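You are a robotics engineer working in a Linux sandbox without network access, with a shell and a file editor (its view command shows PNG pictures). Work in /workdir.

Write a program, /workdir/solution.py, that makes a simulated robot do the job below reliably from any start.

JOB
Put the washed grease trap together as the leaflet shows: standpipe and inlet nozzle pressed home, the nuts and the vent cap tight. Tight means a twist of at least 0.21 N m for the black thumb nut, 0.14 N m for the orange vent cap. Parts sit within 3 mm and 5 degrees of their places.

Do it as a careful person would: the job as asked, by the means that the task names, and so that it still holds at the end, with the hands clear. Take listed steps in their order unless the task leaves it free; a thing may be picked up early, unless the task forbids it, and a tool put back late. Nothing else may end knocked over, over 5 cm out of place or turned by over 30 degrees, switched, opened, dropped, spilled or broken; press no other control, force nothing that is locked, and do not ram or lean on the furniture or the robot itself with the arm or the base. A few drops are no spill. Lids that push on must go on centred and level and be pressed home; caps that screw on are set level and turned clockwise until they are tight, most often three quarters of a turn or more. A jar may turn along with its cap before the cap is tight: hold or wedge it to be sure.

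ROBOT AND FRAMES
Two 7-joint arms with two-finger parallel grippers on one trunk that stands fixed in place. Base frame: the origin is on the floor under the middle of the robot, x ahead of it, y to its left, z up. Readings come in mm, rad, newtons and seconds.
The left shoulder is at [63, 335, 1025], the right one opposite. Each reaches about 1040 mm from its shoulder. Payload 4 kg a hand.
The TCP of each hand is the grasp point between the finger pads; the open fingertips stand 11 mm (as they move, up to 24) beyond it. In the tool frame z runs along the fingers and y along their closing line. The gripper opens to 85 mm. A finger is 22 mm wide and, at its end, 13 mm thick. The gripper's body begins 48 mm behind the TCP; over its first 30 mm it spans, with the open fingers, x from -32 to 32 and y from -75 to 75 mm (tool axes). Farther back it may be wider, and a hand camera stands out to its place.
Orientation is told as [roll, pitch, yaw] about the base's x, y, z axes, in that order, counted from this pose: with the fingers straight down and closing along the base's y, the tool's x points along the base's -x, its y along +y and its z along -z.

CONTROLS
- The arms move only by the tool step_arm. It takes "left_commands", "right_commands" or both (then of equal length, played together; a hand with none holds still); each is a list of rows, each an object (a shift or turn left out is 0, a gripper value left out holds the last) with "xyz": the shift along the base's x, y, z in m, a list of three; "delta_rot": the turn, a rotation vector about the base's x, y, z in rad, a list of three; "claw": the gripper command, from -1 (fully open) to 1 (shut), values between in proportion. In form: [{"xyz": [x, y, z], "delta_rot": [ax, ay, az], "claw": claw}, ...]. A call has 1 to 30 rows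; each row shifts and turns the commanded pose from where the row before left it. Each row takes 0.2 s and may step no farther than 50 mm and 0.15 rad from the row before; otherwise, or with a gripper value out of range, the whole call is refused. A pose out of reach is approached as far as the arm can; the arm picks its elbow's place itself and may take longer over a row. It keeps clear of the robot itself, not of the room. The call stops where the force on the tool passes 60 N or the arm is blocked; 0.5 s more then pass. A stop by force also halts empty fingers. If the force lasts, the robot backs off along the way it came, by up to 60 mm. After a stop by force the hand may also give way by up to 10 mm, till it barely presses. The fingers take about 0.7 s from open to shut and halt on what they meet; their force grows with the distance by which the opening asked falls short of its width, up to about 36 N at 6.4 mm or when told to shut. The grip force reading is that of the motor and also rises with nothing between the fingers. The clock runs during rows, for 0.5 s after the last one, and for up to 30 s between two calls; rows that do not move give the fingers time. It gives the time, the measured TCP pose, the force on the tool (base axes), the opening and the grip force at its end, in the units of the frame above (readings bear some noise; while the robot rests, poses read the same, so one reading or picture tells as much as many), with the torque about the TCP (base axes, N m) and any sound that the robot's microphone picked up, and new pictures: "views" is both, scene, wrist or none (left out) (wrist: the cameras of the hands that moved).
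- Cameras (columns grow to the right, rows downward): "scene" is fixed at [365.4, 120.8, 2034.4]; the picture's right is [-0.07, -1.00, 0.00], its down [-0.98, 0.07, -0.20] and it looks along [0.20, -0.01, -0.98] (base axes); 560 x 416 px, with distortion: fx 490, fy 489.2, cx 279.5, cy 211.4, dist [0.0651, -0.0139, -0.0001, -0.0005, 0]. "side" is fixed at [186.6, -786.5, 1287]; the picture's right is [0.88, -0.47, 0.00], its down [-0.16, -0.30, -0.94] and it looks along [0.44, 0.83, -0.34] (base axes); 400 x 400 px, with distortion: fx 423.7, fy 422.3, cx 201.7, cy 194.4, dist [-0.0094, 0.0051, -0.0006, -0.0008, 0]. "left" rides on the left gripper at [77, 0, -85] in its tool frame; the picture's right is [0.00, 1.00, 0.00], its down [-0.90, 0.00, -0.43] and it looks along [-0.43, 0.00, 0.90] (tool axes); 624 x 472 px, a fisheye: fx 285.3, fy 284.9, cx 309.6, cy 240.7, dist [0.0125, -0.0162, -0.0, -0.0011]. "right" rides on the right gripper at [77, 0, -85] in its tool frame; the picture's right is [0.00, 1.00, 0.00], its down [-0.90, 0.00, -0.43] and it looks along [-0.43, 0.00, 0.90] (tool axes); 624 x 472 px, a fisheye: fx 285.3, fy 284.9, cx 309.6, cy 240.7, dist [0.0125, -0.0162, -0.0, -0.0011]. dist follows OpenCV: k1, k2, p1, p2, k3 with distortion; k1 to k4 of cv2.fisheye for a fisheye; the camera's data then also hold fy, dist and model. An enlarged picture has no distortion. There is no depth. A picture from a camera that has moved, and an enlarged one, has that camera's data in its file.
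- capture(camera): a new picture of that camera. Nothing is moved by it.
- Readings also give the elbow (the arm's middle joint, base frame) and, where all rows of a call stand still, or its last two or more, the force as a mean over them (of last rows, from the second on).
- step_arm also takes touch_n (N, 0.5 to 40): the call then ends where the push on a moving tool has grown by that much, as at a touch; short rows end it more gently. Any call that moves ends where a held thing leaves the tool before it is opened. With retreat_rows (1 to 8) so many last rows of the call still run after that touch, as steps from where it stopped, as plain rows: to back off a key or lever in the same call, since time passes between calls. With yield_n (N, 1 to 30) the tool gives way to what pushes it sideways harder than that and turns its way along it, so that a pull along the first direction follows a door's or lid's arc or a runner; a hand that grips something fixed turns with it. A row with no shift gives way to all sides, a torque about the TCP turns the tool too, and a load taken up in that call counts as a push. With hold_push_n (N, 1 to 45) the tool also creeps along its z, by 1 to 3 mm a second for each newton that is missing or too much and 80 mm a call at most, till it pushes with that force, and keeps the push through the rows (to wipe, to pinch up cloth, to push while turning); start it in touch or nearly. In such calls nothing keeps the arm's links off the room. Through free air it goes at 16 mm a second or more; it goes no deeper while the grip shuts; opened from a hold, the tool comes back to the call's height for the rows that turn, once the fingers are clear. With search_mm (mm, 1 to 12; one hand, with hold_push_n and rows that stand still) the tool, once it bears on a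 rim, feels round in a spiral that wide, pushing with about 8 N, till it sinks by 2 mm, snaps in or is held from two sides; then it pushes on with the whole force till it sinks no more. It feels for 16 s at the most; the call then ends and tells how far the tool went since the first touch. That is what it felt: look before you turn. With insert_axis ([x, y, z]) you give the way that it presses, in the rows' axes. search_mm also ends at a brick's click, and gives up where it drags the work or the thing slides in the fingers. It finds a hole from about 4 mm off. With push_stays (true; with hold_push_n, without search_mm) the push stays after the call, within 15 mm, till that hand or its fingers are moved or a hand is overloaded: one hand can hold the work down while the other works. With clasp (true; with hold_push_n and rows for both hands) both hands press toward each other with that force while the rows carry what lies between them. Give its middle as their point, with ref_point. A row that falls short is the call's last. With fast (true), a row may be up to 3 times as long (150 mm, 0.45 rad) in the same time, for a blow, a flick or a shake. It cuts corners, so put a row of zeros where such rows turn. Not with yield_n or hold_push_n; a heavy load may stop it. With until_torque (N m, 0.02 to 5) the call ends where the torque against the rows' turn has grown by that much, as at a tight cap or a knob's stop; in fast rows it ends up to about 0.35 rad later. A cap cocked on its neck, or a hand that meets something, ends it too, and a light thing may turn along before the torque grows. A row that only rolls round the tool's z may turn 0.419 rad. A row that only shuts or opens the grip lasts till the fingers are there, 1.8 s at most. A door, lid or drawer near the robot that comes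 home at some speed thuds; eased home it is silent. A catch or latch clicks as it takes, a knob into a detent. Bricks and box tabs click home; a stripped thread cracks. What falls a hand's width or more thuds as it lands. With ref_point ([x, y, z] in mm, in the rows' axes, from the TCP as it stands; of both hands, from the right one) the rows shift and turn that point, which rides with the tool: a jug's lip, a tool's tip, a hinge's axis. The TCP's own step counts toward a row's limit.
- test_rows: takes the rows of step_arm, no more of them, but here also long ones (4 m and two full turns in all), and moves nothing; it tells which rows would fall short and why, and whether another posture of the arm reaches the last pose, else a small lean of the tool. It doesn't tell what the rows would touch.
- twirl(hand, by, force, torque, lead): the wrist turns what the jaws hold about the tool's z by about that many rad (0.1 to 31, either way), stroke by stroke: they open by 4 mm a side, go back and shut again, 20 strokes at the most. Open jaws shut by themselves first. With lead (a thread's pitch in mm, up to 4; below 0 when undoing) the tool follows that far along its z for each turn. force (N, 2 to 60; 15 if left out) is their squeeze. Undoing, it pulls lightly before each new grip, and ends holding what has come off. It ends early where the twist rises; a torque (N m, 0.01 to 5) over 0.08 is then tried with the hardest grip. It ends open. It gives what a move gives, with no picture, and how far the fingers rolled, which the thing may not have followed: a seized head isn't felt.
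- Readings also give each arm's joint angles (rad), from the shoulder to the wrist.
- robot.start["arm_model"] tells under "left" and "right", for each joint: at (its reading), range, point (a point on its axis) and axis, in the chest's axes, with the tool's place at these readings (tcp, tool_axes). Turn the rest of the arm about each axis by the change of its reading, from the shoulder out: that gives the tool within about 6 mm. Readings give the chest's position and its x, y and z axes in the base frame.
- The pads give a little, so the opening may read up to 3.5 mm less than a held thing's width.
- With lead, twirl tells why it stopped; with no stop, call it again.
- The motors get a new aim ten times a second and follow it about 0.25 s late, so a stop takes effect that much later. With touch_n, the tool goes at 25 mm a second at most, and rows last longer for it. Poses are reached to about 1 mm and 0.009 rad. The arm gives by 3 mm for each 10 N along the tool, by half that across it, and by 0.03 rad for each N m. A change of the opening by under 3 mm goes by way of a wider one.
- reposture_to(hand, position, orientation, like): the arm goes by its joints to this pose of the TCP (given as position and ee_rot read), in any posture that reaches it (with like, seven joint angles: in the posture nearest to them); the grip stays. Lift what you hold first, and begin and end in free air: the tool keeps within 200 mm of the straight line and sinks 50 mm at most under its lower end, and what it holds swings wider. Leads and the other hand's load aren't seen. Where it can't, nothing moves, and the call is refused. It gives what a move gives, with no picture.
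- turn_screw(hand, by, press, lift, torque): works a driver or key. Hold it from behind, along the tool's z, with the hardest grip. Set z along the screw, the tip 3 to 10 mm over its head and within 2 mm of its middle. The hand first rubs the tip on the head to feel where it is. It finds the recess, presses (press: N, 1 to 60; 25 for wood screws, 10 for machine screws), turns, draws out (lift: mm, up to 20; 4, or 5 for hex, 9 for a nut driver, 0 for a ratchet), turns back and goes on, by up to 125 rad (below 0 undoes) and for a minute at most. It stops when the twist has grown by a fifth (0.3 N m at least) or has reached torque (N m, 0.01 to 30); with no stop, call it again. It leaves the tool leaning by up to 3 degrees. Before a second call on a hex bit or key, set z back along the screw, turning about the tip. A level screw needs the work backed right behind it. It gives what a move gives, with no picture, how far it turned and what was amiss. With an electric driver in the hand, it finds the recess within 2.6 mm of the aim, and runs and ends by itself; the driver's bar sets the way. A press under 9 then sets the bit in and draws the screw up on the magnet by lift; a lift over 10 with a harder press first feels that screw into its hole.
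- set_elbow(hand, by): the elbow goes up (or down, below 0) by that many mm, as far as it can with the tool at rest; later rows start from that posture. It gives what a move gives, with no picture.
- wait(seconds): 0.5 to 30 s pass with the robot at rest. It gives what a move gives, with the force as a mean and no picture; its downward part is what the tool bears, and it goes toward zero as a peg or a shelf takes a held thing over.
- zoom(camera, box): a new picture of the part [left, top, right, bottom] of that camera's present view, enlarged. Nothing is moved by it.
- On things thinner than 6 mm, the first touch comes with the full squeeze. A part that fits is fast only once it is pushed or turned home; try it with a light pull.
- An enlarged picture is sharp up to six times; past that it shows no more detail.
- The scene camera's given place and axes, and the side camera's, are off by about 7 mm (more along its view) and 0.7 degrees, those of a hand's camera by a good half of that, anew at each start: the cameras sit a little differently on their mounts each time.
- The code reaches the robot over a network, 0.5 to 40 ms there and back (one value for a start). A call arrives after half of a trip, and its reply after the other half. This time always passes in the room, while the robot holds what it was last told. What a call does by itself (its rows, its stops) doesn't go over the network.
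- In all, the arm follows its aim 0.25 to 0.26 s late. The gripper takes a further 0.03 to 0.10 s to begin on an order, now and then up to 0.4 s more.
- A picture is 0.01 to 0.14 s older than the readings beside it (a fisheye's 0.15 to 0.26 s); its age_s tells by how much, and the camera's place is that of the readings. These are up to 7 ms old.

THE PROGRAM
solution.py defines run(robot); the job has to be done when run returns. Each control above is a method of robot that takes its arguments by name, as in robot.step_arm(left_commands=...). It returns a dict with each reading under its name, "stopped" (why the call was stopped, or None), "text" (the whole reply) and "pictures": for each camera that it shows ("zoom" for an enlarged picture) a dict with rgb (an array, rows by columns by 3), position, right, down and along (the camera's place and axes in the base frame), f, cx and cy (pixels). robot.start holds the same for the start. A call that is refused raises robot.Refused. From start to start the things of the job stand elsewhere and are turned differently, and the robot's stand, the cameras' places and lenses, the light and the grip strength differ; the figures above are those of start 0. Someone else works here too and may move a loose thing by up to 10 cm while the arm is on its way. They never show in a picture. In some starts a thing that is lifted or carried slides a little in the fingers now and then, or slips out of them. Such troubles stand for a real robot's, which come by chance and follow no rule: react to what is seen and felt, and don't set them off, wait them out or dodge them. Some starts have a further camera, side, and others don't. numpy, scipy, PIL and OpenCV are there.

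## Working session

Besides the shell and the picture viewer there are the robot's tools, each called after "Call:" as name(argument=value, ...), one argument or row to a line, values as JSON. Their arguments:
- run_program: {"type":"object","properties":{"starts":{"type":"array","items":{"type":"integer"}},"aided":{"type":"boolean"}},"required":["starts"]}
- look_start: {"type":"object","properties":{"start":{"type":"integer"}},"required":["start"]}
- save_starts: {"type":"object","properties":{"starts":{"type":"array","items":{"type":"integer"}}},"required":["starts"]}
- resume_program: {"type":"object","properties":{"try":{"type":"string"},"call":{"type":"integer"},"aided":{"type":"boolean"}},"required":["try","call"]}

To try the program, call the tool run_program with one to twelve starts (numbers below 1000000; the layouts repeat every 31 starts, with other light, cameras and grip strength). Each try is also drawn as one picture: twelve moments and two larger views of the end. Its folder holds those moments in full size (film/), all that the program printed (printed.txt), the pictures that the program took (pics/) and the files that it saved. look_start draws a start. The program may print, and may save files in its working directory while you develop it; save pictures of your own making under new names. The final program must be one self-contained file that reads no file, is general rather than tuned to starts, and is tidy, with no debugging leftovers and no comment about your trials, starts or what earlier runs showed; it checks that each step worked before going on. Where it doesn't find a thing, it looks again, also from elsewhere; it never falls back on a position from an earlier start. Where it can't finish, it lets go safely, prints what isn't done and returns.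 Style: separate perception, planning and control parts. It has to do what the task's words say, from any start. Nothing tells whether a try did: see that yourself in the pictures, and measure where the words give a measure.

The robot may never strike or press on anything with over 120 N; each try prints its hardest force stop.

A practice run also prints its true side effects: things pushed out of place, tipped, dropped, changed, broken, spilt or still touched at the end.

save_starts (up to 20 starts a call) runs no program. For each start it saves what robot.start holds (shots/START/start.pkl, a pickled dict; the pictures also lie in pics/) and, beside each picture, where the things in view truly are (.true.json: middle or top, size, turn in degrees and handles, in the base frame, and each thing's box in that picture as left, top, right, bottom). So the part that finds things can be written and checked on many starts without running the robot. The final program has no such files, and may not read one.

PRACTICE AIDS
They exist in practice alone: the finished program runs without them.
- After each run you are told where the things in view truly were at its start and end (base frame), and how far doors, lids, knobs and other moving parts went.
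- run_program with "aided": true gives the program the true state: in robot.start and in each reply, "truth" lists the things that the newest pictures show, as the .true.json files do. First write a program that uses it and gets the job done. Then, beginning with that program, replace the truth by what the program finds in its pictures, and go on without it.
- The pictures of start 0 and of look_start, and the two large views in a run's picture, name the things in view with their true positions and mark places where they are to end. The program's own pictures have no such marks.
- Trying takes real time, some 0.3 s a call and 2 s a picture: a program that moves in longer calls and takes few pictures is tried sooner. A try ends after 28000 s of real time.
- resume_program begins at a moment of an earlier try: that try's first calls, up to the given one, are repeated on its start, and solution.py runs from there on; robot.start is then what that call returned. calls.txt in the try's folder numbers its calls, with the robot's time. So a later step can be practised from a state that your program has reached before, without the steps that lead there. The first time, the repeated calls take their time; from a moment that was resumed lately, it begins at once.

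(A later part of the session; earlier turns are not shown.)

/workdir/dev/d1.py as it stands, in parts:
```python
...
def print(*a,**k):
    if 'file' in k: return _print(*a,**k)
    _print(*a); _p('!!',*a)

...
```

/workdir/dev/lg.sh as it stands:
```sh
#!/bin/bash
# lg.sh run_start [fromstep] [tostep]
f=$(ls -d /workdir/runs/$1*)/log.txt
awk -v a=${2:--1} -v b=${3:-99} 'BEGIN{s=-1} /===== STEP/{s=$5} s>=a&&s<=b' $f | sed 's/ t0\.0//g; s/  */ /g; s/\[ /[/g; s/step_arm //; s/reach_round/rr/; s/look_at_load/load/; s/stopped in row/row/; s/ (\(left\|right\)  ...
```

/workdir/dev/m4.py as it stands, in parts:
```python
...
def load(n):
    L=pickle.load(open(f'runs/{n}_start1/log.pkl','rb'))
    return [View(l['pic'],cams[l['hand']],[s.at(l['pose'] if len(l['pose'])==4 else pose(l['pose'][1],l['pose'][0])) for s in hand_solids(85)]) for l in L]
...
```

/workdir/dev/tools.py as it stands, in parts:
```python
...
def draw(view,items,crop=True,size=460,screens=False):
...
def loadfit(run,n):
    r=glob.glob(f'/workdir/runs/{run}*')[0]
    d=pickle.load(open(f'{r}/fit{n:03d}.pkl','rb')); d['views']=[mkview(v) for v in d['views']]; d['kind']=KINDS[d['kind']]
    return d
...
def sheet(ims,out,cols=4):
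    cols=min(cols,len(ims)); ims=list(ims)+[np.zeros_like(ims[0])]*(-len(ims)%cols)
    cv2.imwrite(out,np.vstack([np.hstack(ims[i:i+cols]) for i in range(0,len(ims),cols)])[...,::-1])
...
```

View /workdir/runs/024_start7/film.png

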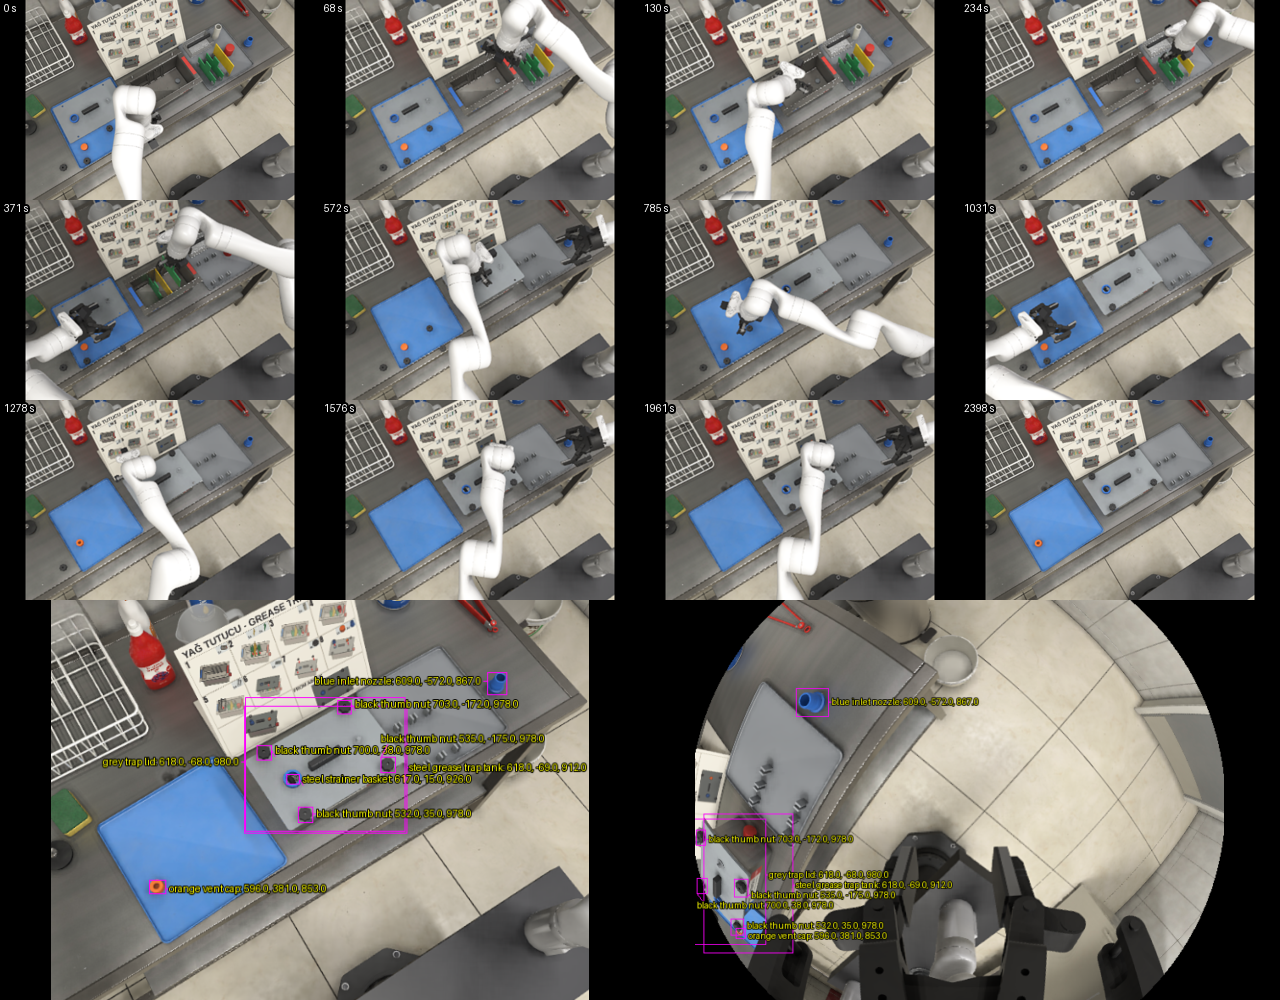

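```bash
cd /workdir && dev/lg.sh 024_start7 9 9 | head -16 | cut -c1-200; echo; grep -B12 -A4 "TRUTH moved blue" runs/022_start10/log.txt | cut -c1-200; python3 - <<'E'
import sys; sys.path[:0]=['/workdir/dev']
from tools import *
for run,k in (('024_start7',9),('022_start10',9)):
    st=pickle.load(open(f'/workdir/runs/{run}/state{k:02d}.pkl','rb'))
    for s in st['fix'][:5]: print(run,s[0][:3,3],s[1])
E
```

```text
1025/1864 c625 ===== STEP 9 thumb nut at call 625
1025/1865 c625 PLAN thumb nut (507.6,384.1,843.3) y0.0 -> (700.1,37.5,970.0) y-88.9 left head 90 lean 15 cant 0 end -29 m21
1042/1883 c631 fit70 rr thumb nut (506.9,383.5,843.2) y0.0 s0.81 n57 d[-0.7 -0.7 -0.2] | err [-0.1 -0.5 -0.3] t0
1047/1890 c635 fit71 rr thumb nut (507.1,383.4,842.6) y0.0 s0.83 n114 d[0.2 -0.1 -0.6] | err [0.1 -0.6 -0.9] t0
1047/1890 c635 fit72 rr thumb nut (507.4,383.5,842.8) y0.0 s0.90 n58 d[0.2 0.1 0.2] | err [0.4 -0.5 -0.7] t0
1054/1901 c638 picked w 31.5 f 29.3
1064/1914 c643 @ TRUTH moved orange vent cap [568. 367. 853.] -> [595. 375. 853.] tilt 180
1064/1914 c643 @ TRUTH moved blue draining tray [652. 265. 846.] -> [645. 273. 846.] tilt 0
1064/1915 c643 fit73 load thumb nut (700.9,36.9,1011.3) y-118.8 t1.8 s0.85 n61 d[0.1 -0.3 -2.4] | err [0.1 0.8 -0.2] t12
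1074/1933 c649 fit74 track_base lid (618.2,-67.4,964.8) y-88.8 s0.81 n433 d[0.1 0.6 0. ] | err [0.2 0.6 0.3] y0.2 t0
1076/1937 c652 fit75 load thumb nut (701.5,36.5,992.3) y-118.8 t1.3 s0.85 n61 d[0.9 -0.2 1.3] | err [0.4 0.6 0.8] t12
1081/1944 c656 # ['touch_n'] row 8: touch
1081/1944 c656 lower gap 1.8 xy [0.3 1.2] F [-0.5, 0.4, -0.1]
1083/1947 c658 STROKE left lean 25 45..-95
1093/1958 c663 fit76 rr thumb nut (699.3,37.7,976.7) y-118.8 s0.82 n61 d[-1.1 -1.2 -1.1] | err [-0.7 -0.3 1.2] t0
1096/1964 c667 fit77 rr thumb nut (699.3,37.7,975.2) y-118.8 s0.84 n122 d[0. 0.1 -1.5] | err [-0.7 -0.3 -0.3] t0

896/954 c561  fit67 reach_round thumb nut (383.9,-649.1,974.9) y-42.8 t0.0 s0.92 n124 d[ 0.2 -0.2  0.6] | err [-1.1 -0.1 -0.6] t0
896/954 c561  fit68 reach_round thumb nut (383.8,-649.0,974.8) y-42.8 t0.0 s0.90 n62 d[-0.1  0.1 -0.1] | err [-1.2  0.  -0.7] t0
983/1042 c601    # step_arm ['until_torque', 'fast'] stopped in row 10 (right hand): the torque grew by the amount asked
998/1059 c605    # step_arm ['until_torque'] stopped in row 25 (right hand): the torque grew by the amount asked
1007/1070 c609    # step_arm ['until_torque'] stopped in row 16 (right hand): the torque grew by the amount asked
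1013/1075 c616  fit69 check thumb nut (384.0,-649.3,969.5) y0.0 t0.0 s0.93 n124 d[ 0.1 -0.2 -0.5] | err [-1.  -0.3 -0. ] t0
1013/1075 c616 ===== STEP 9 thumb nut at call 616
1013/1076 c616 PLAN thumb nut (656.2,-84.0,841.0) y0.0 t0.0 -> (527.3,-495.0,970.0) y-132.8 t0.0 right head 45 lean 10 cant 0 end -13 m22
1021/1081 c620  fit70 reach_round thumb nut (656.5,-84.6,841.5) y0.0 t0.0 s0.82 n57 d[ 0.3 -0.7  0.5] | err [0.5 0.4 2. ] t0
1026/1084 c624  fit71 reach_round thumb nut (656.3,-84.7,840.0) y0.0 t0.0 s0.81 n113 d[-0.2 -0.  -1.4] | err [0.3 0.3 0.5] t0
1026/1084 c624  fit72 reach_round thumb nut (656.4,-84.4,840.2) y0.0 t0.0 s0.89 n56 d[0.1 0.2 0.2] | err [0.4 0.6 0.7] t0
1033/1090 c627   picked w 31.9 f 29.5
1039/1096 c630    @ TRUTH moved blue draining tray [ 684. -309.  846.] -> [ 705. -335.  846.] tilt 0
1039/1096 c630  fit73 look_at_load thumb nut (530.4,-496.1,1009.2) y-57.3 t2.5 s0.77 n62 d[ 3.4 -0.8 -5.1] | err [ 0.1 -1.  -0.3] t11
1049/1105 c636  fit74 track_base lid (395.0,-514.9,964.8) y-132.7 t0.0 s0.89 n192 d[ 0.3 -0.1  0. ] | err [0.  0.1 0.3] y0.3 t0
1051/1108 c639  fit75 look_at_load thumb nut (526.4,-494.5,990.3) y-57.2 t1.3 s0.84 n62 d[-0.4  0.2 -2. ] | err [-0.8 -0.5 -2.2] t8
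1057/1114 c644    # step_arm ['touch_n'] stopped in row 8 (right hand): touchTraceback (most recent call last):
  File "<stdin>", line 4, in <module>
FileNotFoundError: [Errno 2] No such file or directory: '/workdir/runs/024_start7/state09.pkl'
```

```bash
cd /workdir && ls runs/024_start7 | tr '\n' ' ' | cut -c1-1500; echo; du -sh runs/024_*; python3 - <<'E'
import sys; sys.path[:0]=['/workdir/dev']
from tools import *
import os
for f in glob.glob('shots/7/pics/*.true.json'):
    d=json.load(open(f)); d=d if isinstance(d,list) else d.get('things',d)
    print([t for t in d if 'tray' in t['name']])
ims=[]
for run,ns in (('024_start7',(70,71,72)),('022_start10',(70,71,72))):
    for n in ns:
        if os.path.exists(f'runs/{run}/fit{n:03d}.pkl'):
            d=loadfit(run,n); ims+=[draw(v,[(d['kind'],d['frame'])],False,450) for v in d['views']]
sheet(ims,'v/f.png',4)
E
```

```text
calls.txt film.png fit001.pkl fit003.pkl fit005.pkl fit008.pkl fit010.pkl fit011.pkl fit012.pkl fit015.pkl fit017.pkl fit019.pkl fit022.pkl fit023.pkl fit024.pkl fit026.pkl fit029.pkl fit030.pkl fit031.pkl fit033.pkl fit036.pkl fit037.pkl fit038.pkl fit040.pkl fit043.pkl fit044.pkl fit045.pkl fit046.pkl fit047.pkl fit048.pkl fit050.pkl fit051.pkl fit052.pkl fit053.pkl fit054.pkl fit055.pkl fit056.pkl fit058.pkl fit060.pkl fit061.pkl fit062.pkl fit063.pkl fit064.pkl fit065.pkl fit066.pkl fit068.pkl fit070.pkl fit071.pkl fit072.pkl fit073.pkl fit074.pkl fit075.pkl fit076.pkl fit077.pkl fit078.pkl fit080.pkl fit081.pkl fit082.pkl fit083.pkl fit084.pkl fit085.pkl fit086.pkl fit088.pkl fit090.pkl fit091.pkl fit092.pkl fit093.pkl fit094.pkl fit095.pkl fit096.pkl fit097.pkl fit098.pkl fit099.pkl fit100.pkl fit101.pkl fit102.pkl fit103.pkl fit104.pkl fit105.pkl fit106.pkl fit107.pkl fit108.pkl fit109.pkl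 fit110.pkl fit111.pkl fit112.pkl fit113.pkl fit114.pkl fit115.pkl fit116.pkl fit117.pkl fit118.pkl fit119.pkl fit120.pkl fit121.pkl fit122.pkl fit123.pkl fit124.pkl fit125.pkl fit126.pkl fit127.pkl fit128.pkl fit129.pkl fit130.pkl fit131.pkl fit132.pkl fit133.pkl fit134.pkl fit135.pkl fit136.pkl fit137.pkl fit138.pkl fit139.pkl fit140.pkl fit141.pkl fit142.pkl fit143.pkl fit144.pkl fit145.pkl fit146.pkl fit147.pkl fit148.pkl fit149.pkl fit150.pkl fit151.pkl fit152.pkl fit153.pkl fit154.pkl fit159.pkl fit160.pkl fit162.pkl fit163.pkl fit165.pkl fit166.pkl fit167.pkl fit168.pkl fit169.

60M	runs/024_start0
154M	runs/024_start3
152M	runs/024_start4
144M	runs/024_start5
87M	runs/024_start6
203M	runs/024_start7
[{'name': 'blue draining tray', 'centre': [652.0, 265.0, 846.0], 'size': [320.0, 325.0, 12.0], 'yaw': -90.0, 'tilt': 0, 'foot_top_z': [840.0, 852.0], 'box': [93, 157, 156, 199]}]
[{'name': 'blue draining tray', 'centre': [652.0, 265.0, 846.0], 'size': [320.0, 325.0, 12.0], 'yaw': -90.0, 'tilt': 0, 'foot_top_z': [840.0, 852.0], 'box': [51, 160, 209, 351]}]
[{'name': 'blue draining tray', 'centre': [652.0, 265.0, 846.0], 'size': [320.0, 325.0, 12.0], 'yaw': -90.0, 'tilt': 0, 'foot_top_z': [840.0, 852.0], 'box': [560, 266, 625, 355]}]
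[{'name': 'blue draining tray', 'centre': [652.0, 265.0, 846.0], 'size': [320.0, 325.0, 12.0], 'yaw': -90.0, 'tilt': 0, 'foot_top_z': [840.0, 852.0], 'box': [289, 214, 499, 376]}]
```

View /workdir/v/f.png

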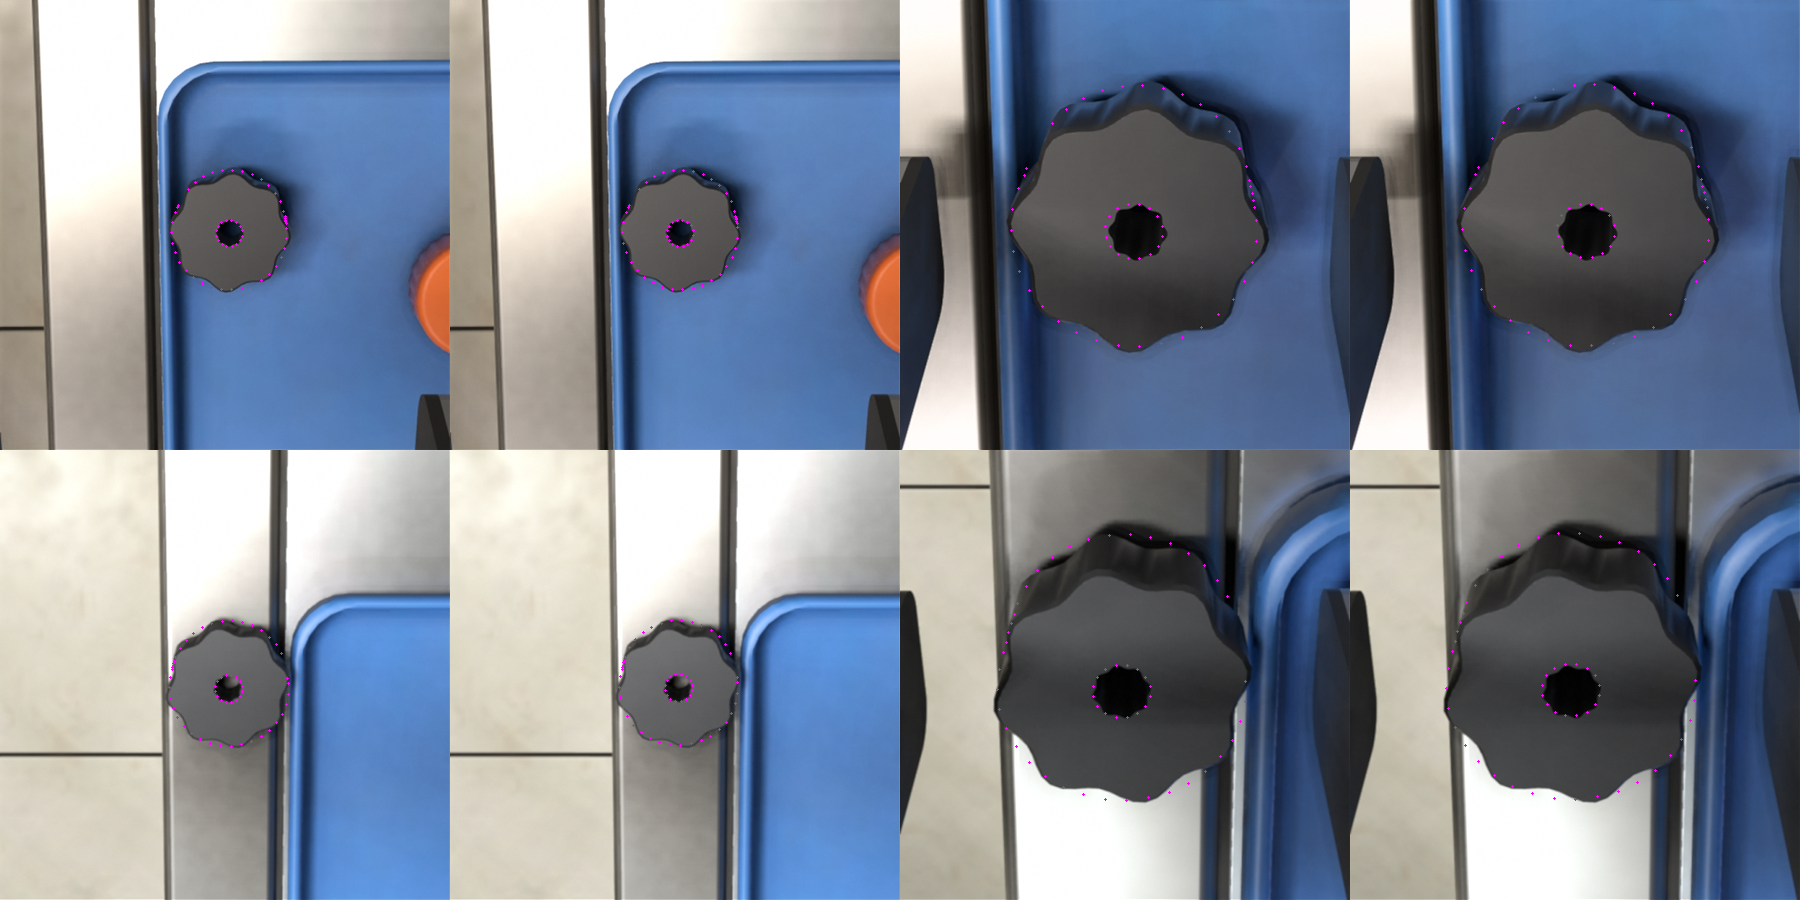

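```bash
cd /workdir; ls; ls dev runs | head -150; wc -l dev/p*.py
```

```text
__pycache__
dev
mont.py
pics
runs
shots
solution.py
start0
t1.py
v
dev:
b.sh
build.sh
d1.py
ed.py
lg.sh
m0.py
m1.py
m2.py
m3.py
m4.py
m5.py
m6.py
m7.py
m8.py
m9.py
mont.py
p1_geom.py
p2_shapes.py
p3_see.py
p4_kin.py
p5_plan.py
p6_ctrl.py
p7_job.py
t1.py
t2.py
t3.py
tools.py
x0.py
x1.py
x2.py
x3.py
x5.npy
x7.py
xh.py

runs:
002_start0
004_start1
005_start1
006_start1
007_start15
008_start15
009_start15
010_start15
011_start15
012_start15
013_start15
014_start15
015_start15
016_start15
017_start15
018_start15
019_start1
020_start1
021_start1
021_start3
022_start0
022_start10
022_start15
022_start2
023_start0
023_start11
023_start12
023_start3
023_start4
023_start5
023_start6
023_start7
023_start8
023_start9
024_start0
024_start3
024_start4
024_start5
024_start6
024_start7
  117 dev/p1_geom.py
  228 dev/p2_shapes.py
  430 dev/p3_see.py
   99 dev/p4_kin.py
  254 dev/p5_plan.py
  153 dev/p6_ctrl.py
  612 dev/p7_job.py
 1893 total
```

```bash
cd /workdir; cat dev/p1*.py dev/p2*.py
```

```text
"""Puts the grease trap together as its leaflet shows.

The file has five parts: geometry, the shapes of the parts, perception, planning
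and control; the job at the end strings them together. Lengths are in mm, angles
in rad, and a pose is a 4 x 4 matrix in the robot's base frame.
"""
import copy
import functools
import itertools
from dataclasses import dataclass, field

import cv2
import numpy as np
from scipy.ndimage import gaussian_filter1d, map_coordinates
from scipy.optimize import least_squares
from scipy.spatial.transform import Rotation

# ---------------------------------------------------------------------------
# Geometry
# ---------------------------------------------------------------------------

HANDS = ("left", "right")
UP = np.array([0.0, 0.0, 1.0])
DEG = np.pi / 180
FINGERS_DOWN = np.diag([1.0, -1.0, -1.0])
READING_ZERO = np.diag([-1.0, 1.0, -1.0])


class Failure(Exception):
    """A step did not work; the message says which and how."""


def other_hand(hand):
    return HANDS[1 - HANDS.index(hand)]


def unit(v):
    v = np.asarray(v, float)
    return v / np.maximum(np.linalg.norm(v, axis=-1, keepdims=True), 1e-9)


def length(v):
    return float(np.linalg.norm(v))


def wrap(angle):
    return (angle + np.pi) % (2 * np.pi) - np.pi


def bearing(v):
    return float(np.arctan2(v[1], v[0]))


def rotation(vector):
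    return cv2.Rodrigues(np.asarray(vector, float))[0]


def turn_between(a, b):
    """The rotation vector, in base axes, that takes pose a to pose b."""
    return Rotation.from_matrix(b[:3, :3] @ a[:3, :3].T).as_rotvec()


def pose(axes=np.eye(3), place=(0, 0, 0)):
    matrix = np.eye(4)
    matrix[:3, :3] = axes
    matrix[:3, 3] = place
    return matrix


def level(x=0.0, y=0.0, z=0.0, yaw=0.0):
    return pose(rotation(UP * yaw), (x, y, z))


def inverse(frame):
    return pose(frame[:3, :3].T, -frame[:3, :3].T @ frame[:3, 3])


def apply(frame, points):
    return np.asarray(points, float) @ frame[:3, :3].T + frame[:3, 3]


def shifted(frame, shift):
    return pose(frame[:3, :3], frame[:3, 3] + shift)


def raised(frame, height):
    return shifted(frame, UP * height)


def turned(frame, vector, about):
    """The pose after a turn (a rotation vector in base axes) about a point."""
    turn = rotation(vector)
    return pose(turn @ frame[:3, :3], about + turn @ (frame[:3, 3] - about))


def yaw_of(frame):
    return bearing(frame[:3, 0])


def upright(frame):
    return level(*frame[:3, 3], yaw_of(frame))


def tilt_of(frame):
    return float(np.arccos(np.clip(frame[2, 2], -1, 1)))


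def tool_axes(heading, lean=0.0):
    """Fingers down, the camera on the side of heading, the fingers leaning that way."""
    return rotation(UP * heading) @ rotation([0, -lean, 0]) @ FINGERS_DOWN


def between(a, b, share):
    axes = rotation(turn_between(a, b) * share) @ a[:3, :3]
    return pose(axes, a[:3, 3] + share * (b[:3, 3] - a[:3, 3]))


# ---------------------------------------------------------------------------
# Shapes. A part's frame lies in the middle of its foot, with z up. The tank's
# and the lid's x points to the outlet (red) end; a baffle's x is across it.
# ---------------------------------------------------------------------------

BENCH = 840.0
TANK_FLOOR = 7.0
FLANGE = 125.2
SLOTS = (-34.0, 4.0, 42.0)
SPIGOT = 88.0
STUDS = [(-105.0, -84.0), (105.0, 84.0), (-105.0, 84.0), (105.0, -84.0)]
STUD_TOP = 144.0
LID_PLATE = 6.0
INLET = -83.2
VENT = 88.0


@dataclass
class Solid:
    """A box, or an upright cylinder inscribed in that box."""

    frame: np.ndarray
    half: np.ndarray
    round: bool = False

    def at(self, frame):
        return Solid(frame @ self.frame, self.half, self.round)

    def extent(self):
        """The half sizes of the box round it, along the axes that it is given in."""
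        return np.abs(self.frame[:3, :3]) @ self.half

    def corners(self):
        if self.round:
            angles = np.arange(40) * np.pi / 20
            plan = np.column_stack([np.cos(angles), np.sin(angles)])
        else:
            plan = np.array([[1, 1], [-1, 1], [-1, -1], [1, -1]])
        points = [np.column_stack([plan, np.full(len(plan), z)]) for z in (-1, 1)]
        return apply(self.frame, np.vstack(points) * self.half)

    def skin(self, pitch=9.0):
        """Points spread over the surface."""
        counts = np.ceil(2 * self.half / pitch).astype(int) + 1
        grid = np.array(list(itertools.product(*[np.linspace(-1, 1, n) for n in counts])))
        grid = grid[np.abs(grid).max(axis=1) > 0.999]
        if self.round:
            square = np.abs(grid[:, :2]).max(axis=1, keepdims=True)
            grid[:, :2] = unit(grid[:, :2]) * square
        return apply(self.frame, grid * self.half)

    def distance(self, points):
        local = np.abs((points - self.frame[:3, 3]) @ self.frame[:3, :3])
        if self.round:
            radial = np.hypot(local[:, 0], local[:, 1]) - self.half[0]
            over = np.column_stack([radial, local[:, 2] - self.half[2]])
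        else:
            over = local - self.half
        return np.linalg.norm(np.maximum(over, 0), axis=1) + np.minimum(over.max(axis=1), 0)

    def hides(self, eye, ways):
        """Which of the ways from the eye (one in each column) pass through this solid's box."""
        axes = self.frame[:3, :3]
        start, ways = (eye - self.frame[:3, 3]) @ axes, axes.T @ ways + 1e-9
        one, other = (-self.half - start)[:, None] / ways, (self.half - start)[:, None] / ways
        enter = np.minimum(one, other).max(axis=0)
        leave = np.maximum(one, other).min(axis=0)
        return (enter < leave) & (enter > 0) & (enter < 0.995)


def box(x, y, z):
    low, high = np.array([sorted(x), sorted(y), sorted(z)], float).T
    return Solid(pose(place=(low + high) / 2), (high - low) / 2)


def cylinder(radius, z, x=0.0, y=0.0):
    half = np.array([radius, radius, (z[1] - z[0]) / 2])
    return Solid(level(x, y, (z[0] + z[1]) / 2), half, round=True)


@dataclass
class Piece:
    """A convex piece of a part, with the colour by which its outline shows."""

    solid: Solid
    colour: str
    mark: bool = False


@dataclass
class Grip:
    """How a part is gripped: its width between the pads, how far the fingertips reach
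    below its top, and its yaw of the closing line (None for a round part)."""

    width: float
    bite: float
    across: float = None

    @property
    def wide(self):
        return max(self.width + 18, 28)

    @property
    def loose(self):
        return self.width + 11


@dataclass(eq=False)
class Kind:
    """How a kind of thing looks, the room that it takes and how it is gripped.
    Symmetry counts the yaws at which it looks the same (0 if round); spots are points with
    their colours; least is how many outline points must be in view to know it; sway is how
    far it may lean about its y where it stands; deck is where other parts can stand on it."""

    name: str
    pieces: list
    height: float
    grip: Grip = None
    symmetry: int = 0
    bulk: list = field(default_factory=list)
    spots: list = None
    least: int = 25
    sway: float = 0.0
    deck: Solid = None

    def __post_init__(self):
        self.bulk = self.bulk + [piece.solid for piece in self.pieces if not piece.mark]
        if self.spots is None:
            self.spots = [(apply(piece.solid.frame, [0, 0, 0.7 * piece.solid.half[2]]),
                           piece.colour) for piece in self.pieces[:1]]
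        self.spot = np.asarray(self.spots[0][0], float)

    def corners(self):
        return np.vstack([piece.solid.corners() for piece in self.pieces])

    def carrying(self, kind, frame):
        """How this kind looks with a part on it at a pose."""
        whole = copy.copy(self)
        whole.pieces = self.pieces + [Piece(piece.solid.at(frame), piece.colour, piece.mark)
                                      for piece in kind.pieces]
        return whole

    def yaws(self, step=6 * DEG):
        return np.arange(0, 2 * np.pi / self.symmetry - 1e-6, step) if self.symmetry else [0.0]


def hole(radius, z, colour, x=0.0, y=0.0):
    return Piece(cylinder(radius, (z, z), x, y), colour, mark=True)


def rim(x, y, width, z):
    """Four walls of this width, just inside the rectangle of these half sizes."""
    return ([box((side * x, side * (x - width)), (-y, y), z) for side in (-1, 1)]
            + [box((-x, x), (side * y, side * (y - width)), z) for side in (-1, 1)])


def sticker(x, colour):
    return Piece(box(x, (-50, 50), (FLANGE, FLANGE)), colour, mark=True)


TANK = Kind("tank", [sticker((131, 148), "red"), sticker((-148, -131), "blue")], FLANGE,
            symmetry=1, least=150, deck=box((-115, 115), (-60, 60), (0, TANK_FLOOR)),
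            bulk=rim(150, 95, 24, (0, FLANGE - 1))
            + [cylinder(3, (FLANGE, STUD_TOP), x, y) for x, y in STUDS]
            + [box((x - 7, x + 7), (59 * side, 71 * side), (TANK_FLOOR, 112))
               for x in SLOTS for side in (-1, 1)])
GREEN = Kind("green baffle", [Piece(box((-2, 2), (-18, 18), (60, 114.5)), "green"),
                              Piece(box((-2, 2), (-69, 69), (0, 69)), "green")],
             115, Grip(4, 26, across=0), symmetry=2, sway=0.05)
YELLOW = Kind("yellow baffle", [Piece(box((-2, 2), (-69, 69), (30, 115)), "yellow")],
              115, Grip(4, 26, across=0), symmetry=2, sway=0.05,
              bulk=[box((-2, 2), (-69, 69), (0, 30))])
PIPE = Kind("standpipe", [Piece(cylinder(15.9, (0, 87.5)), "white"), hole(12.5, 88, "any")],
            88, Grip(31.5, 27))
BELL = Kind("siphon bell", [Piece(cylinder(22, (0, 50.5)), "red")], 52, Grip(43.5, 25))
BASKET = Kind("strainer basket", [Piece(box((-4.8, 4.8), (-66, 66), (44, 62.5)), "black")],
              63, Grip(10, 16, across=0), symmetry=2, bulk=[box((-39, 39), (-67.5, 67.5), (0, 44))],
              spots=[((0, y, 60), "black") for y in (0, -50, 50, -25, 25)])
LID = Kind("lid", [Piece(box((-39.7, 39.7), (-7.5, 7.5), (LID_PLATE, 31)), "black"),
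                   Piece(cylinder(20, (LID_PLATE, 16), INLET), "blue")]
           + [hole(4, LID_PLATE, "hole", x, y) for x, y in STUDS],
           31, Grip(16, 19, across=90 * DEG), symmetry=1,
           deck=box((-150, 150), (-95, 95), (0, LID_PLATE)),
           bulk=[box((-150, 150), (-95, 95), (0, LID_PLATE - 1)), cylinder(4, (0, 19), VENT)],
           spots=[((INLET - 17, 0, 15), "blue")] + [((x, 0, 27), "black") for x in (0, -30, 30)])
NUT = Kind("thumb nut", [Piece(cylinder(14.15, (4, 17)), "black"), hole(3.3, 17, "any")],
           17, Grip(29.5, 13.5))
CAP = Kind("vent cap", [Piece(cylinder(14.75, (2, 18.3)), "orange")], 19, Grip(29.7, 15))
NOZZLE = Kind("inlet nozzle", [Piece(cylinder(15.2, (17, 52)), "blue"),
                               Piece(cylinder(13.3, (0, 13)), "blue"),
                               Piece(cylinder(20, (12, 18)), "blue"), hole(11, 54.5, "black")],
              55, Grip(31.5, 28))

TRAY = Kind("blue tray", [Piece(box((-160, 160), (-162.5, 162.5), (9, 9)), "blue", mark=True)],
            12, symmetry=2, bulk=rim(160, 162.5, 7, (0, 12)), spots=[((155, 0, 9), "blue")])
SHEET = box((-210, 210), (-1, 1), (0, 297)).at(pose(rotation([-26.4 * DEG, 0, 0]), (0, 0, 4)))
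LEAFLET = Kind("leaflet", [Piece(SHEET, "white")], 270, symmetry=1, least=200,
               spots=[(apply(SHEET.frame, [x, 0, z]), "white")
                      for z in (130, 40) for x in (198, -198)])
RACK_POSTS = [box((-11, 11), (46 * side, 69 * side), (0, 30)) for side in (-1, 1)]


def fingertip(opening):
    """How far the fingertips stand beyond the TCP."""
    return np.sqrt(57.5 ** 2 - (opening / 2 - 5.5) ** 2) - 33


def finger_solids(opening):
    gap, tip = opening / 2, fingertip(opening)
    solids = []
    for side in (-1, 1):
        solids += [box((-11, 11), (gap * side, (gap + 13) * side), (tip - 38, tip)),
                   box((-14, 14), (gap * side, (gap + 21) * side), (tip - 46, tip - 30)),
                   box((-20, 20), (gap * side, (gap + 32) * side), (tip - 60, tip - 42))]
    return solids


def hand_solids(opening):
    """The gripper and the wrist in the tool frame, without the camera."""
    knuckle = max(opening / 2 + 32, 62)
    return finger_solids(opening) + [box((-20, 20), (-knuckle, knuckle), (-90, -44)),
                                     box((-32, 32), (-42, 42), (-78, -48)),
                                     cylinder(42, (-150, -78)), cylinder(48, (-330, -150))]


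CAMERA_BODY = box((30, 102), (-24, 24), (-150, -74))
```

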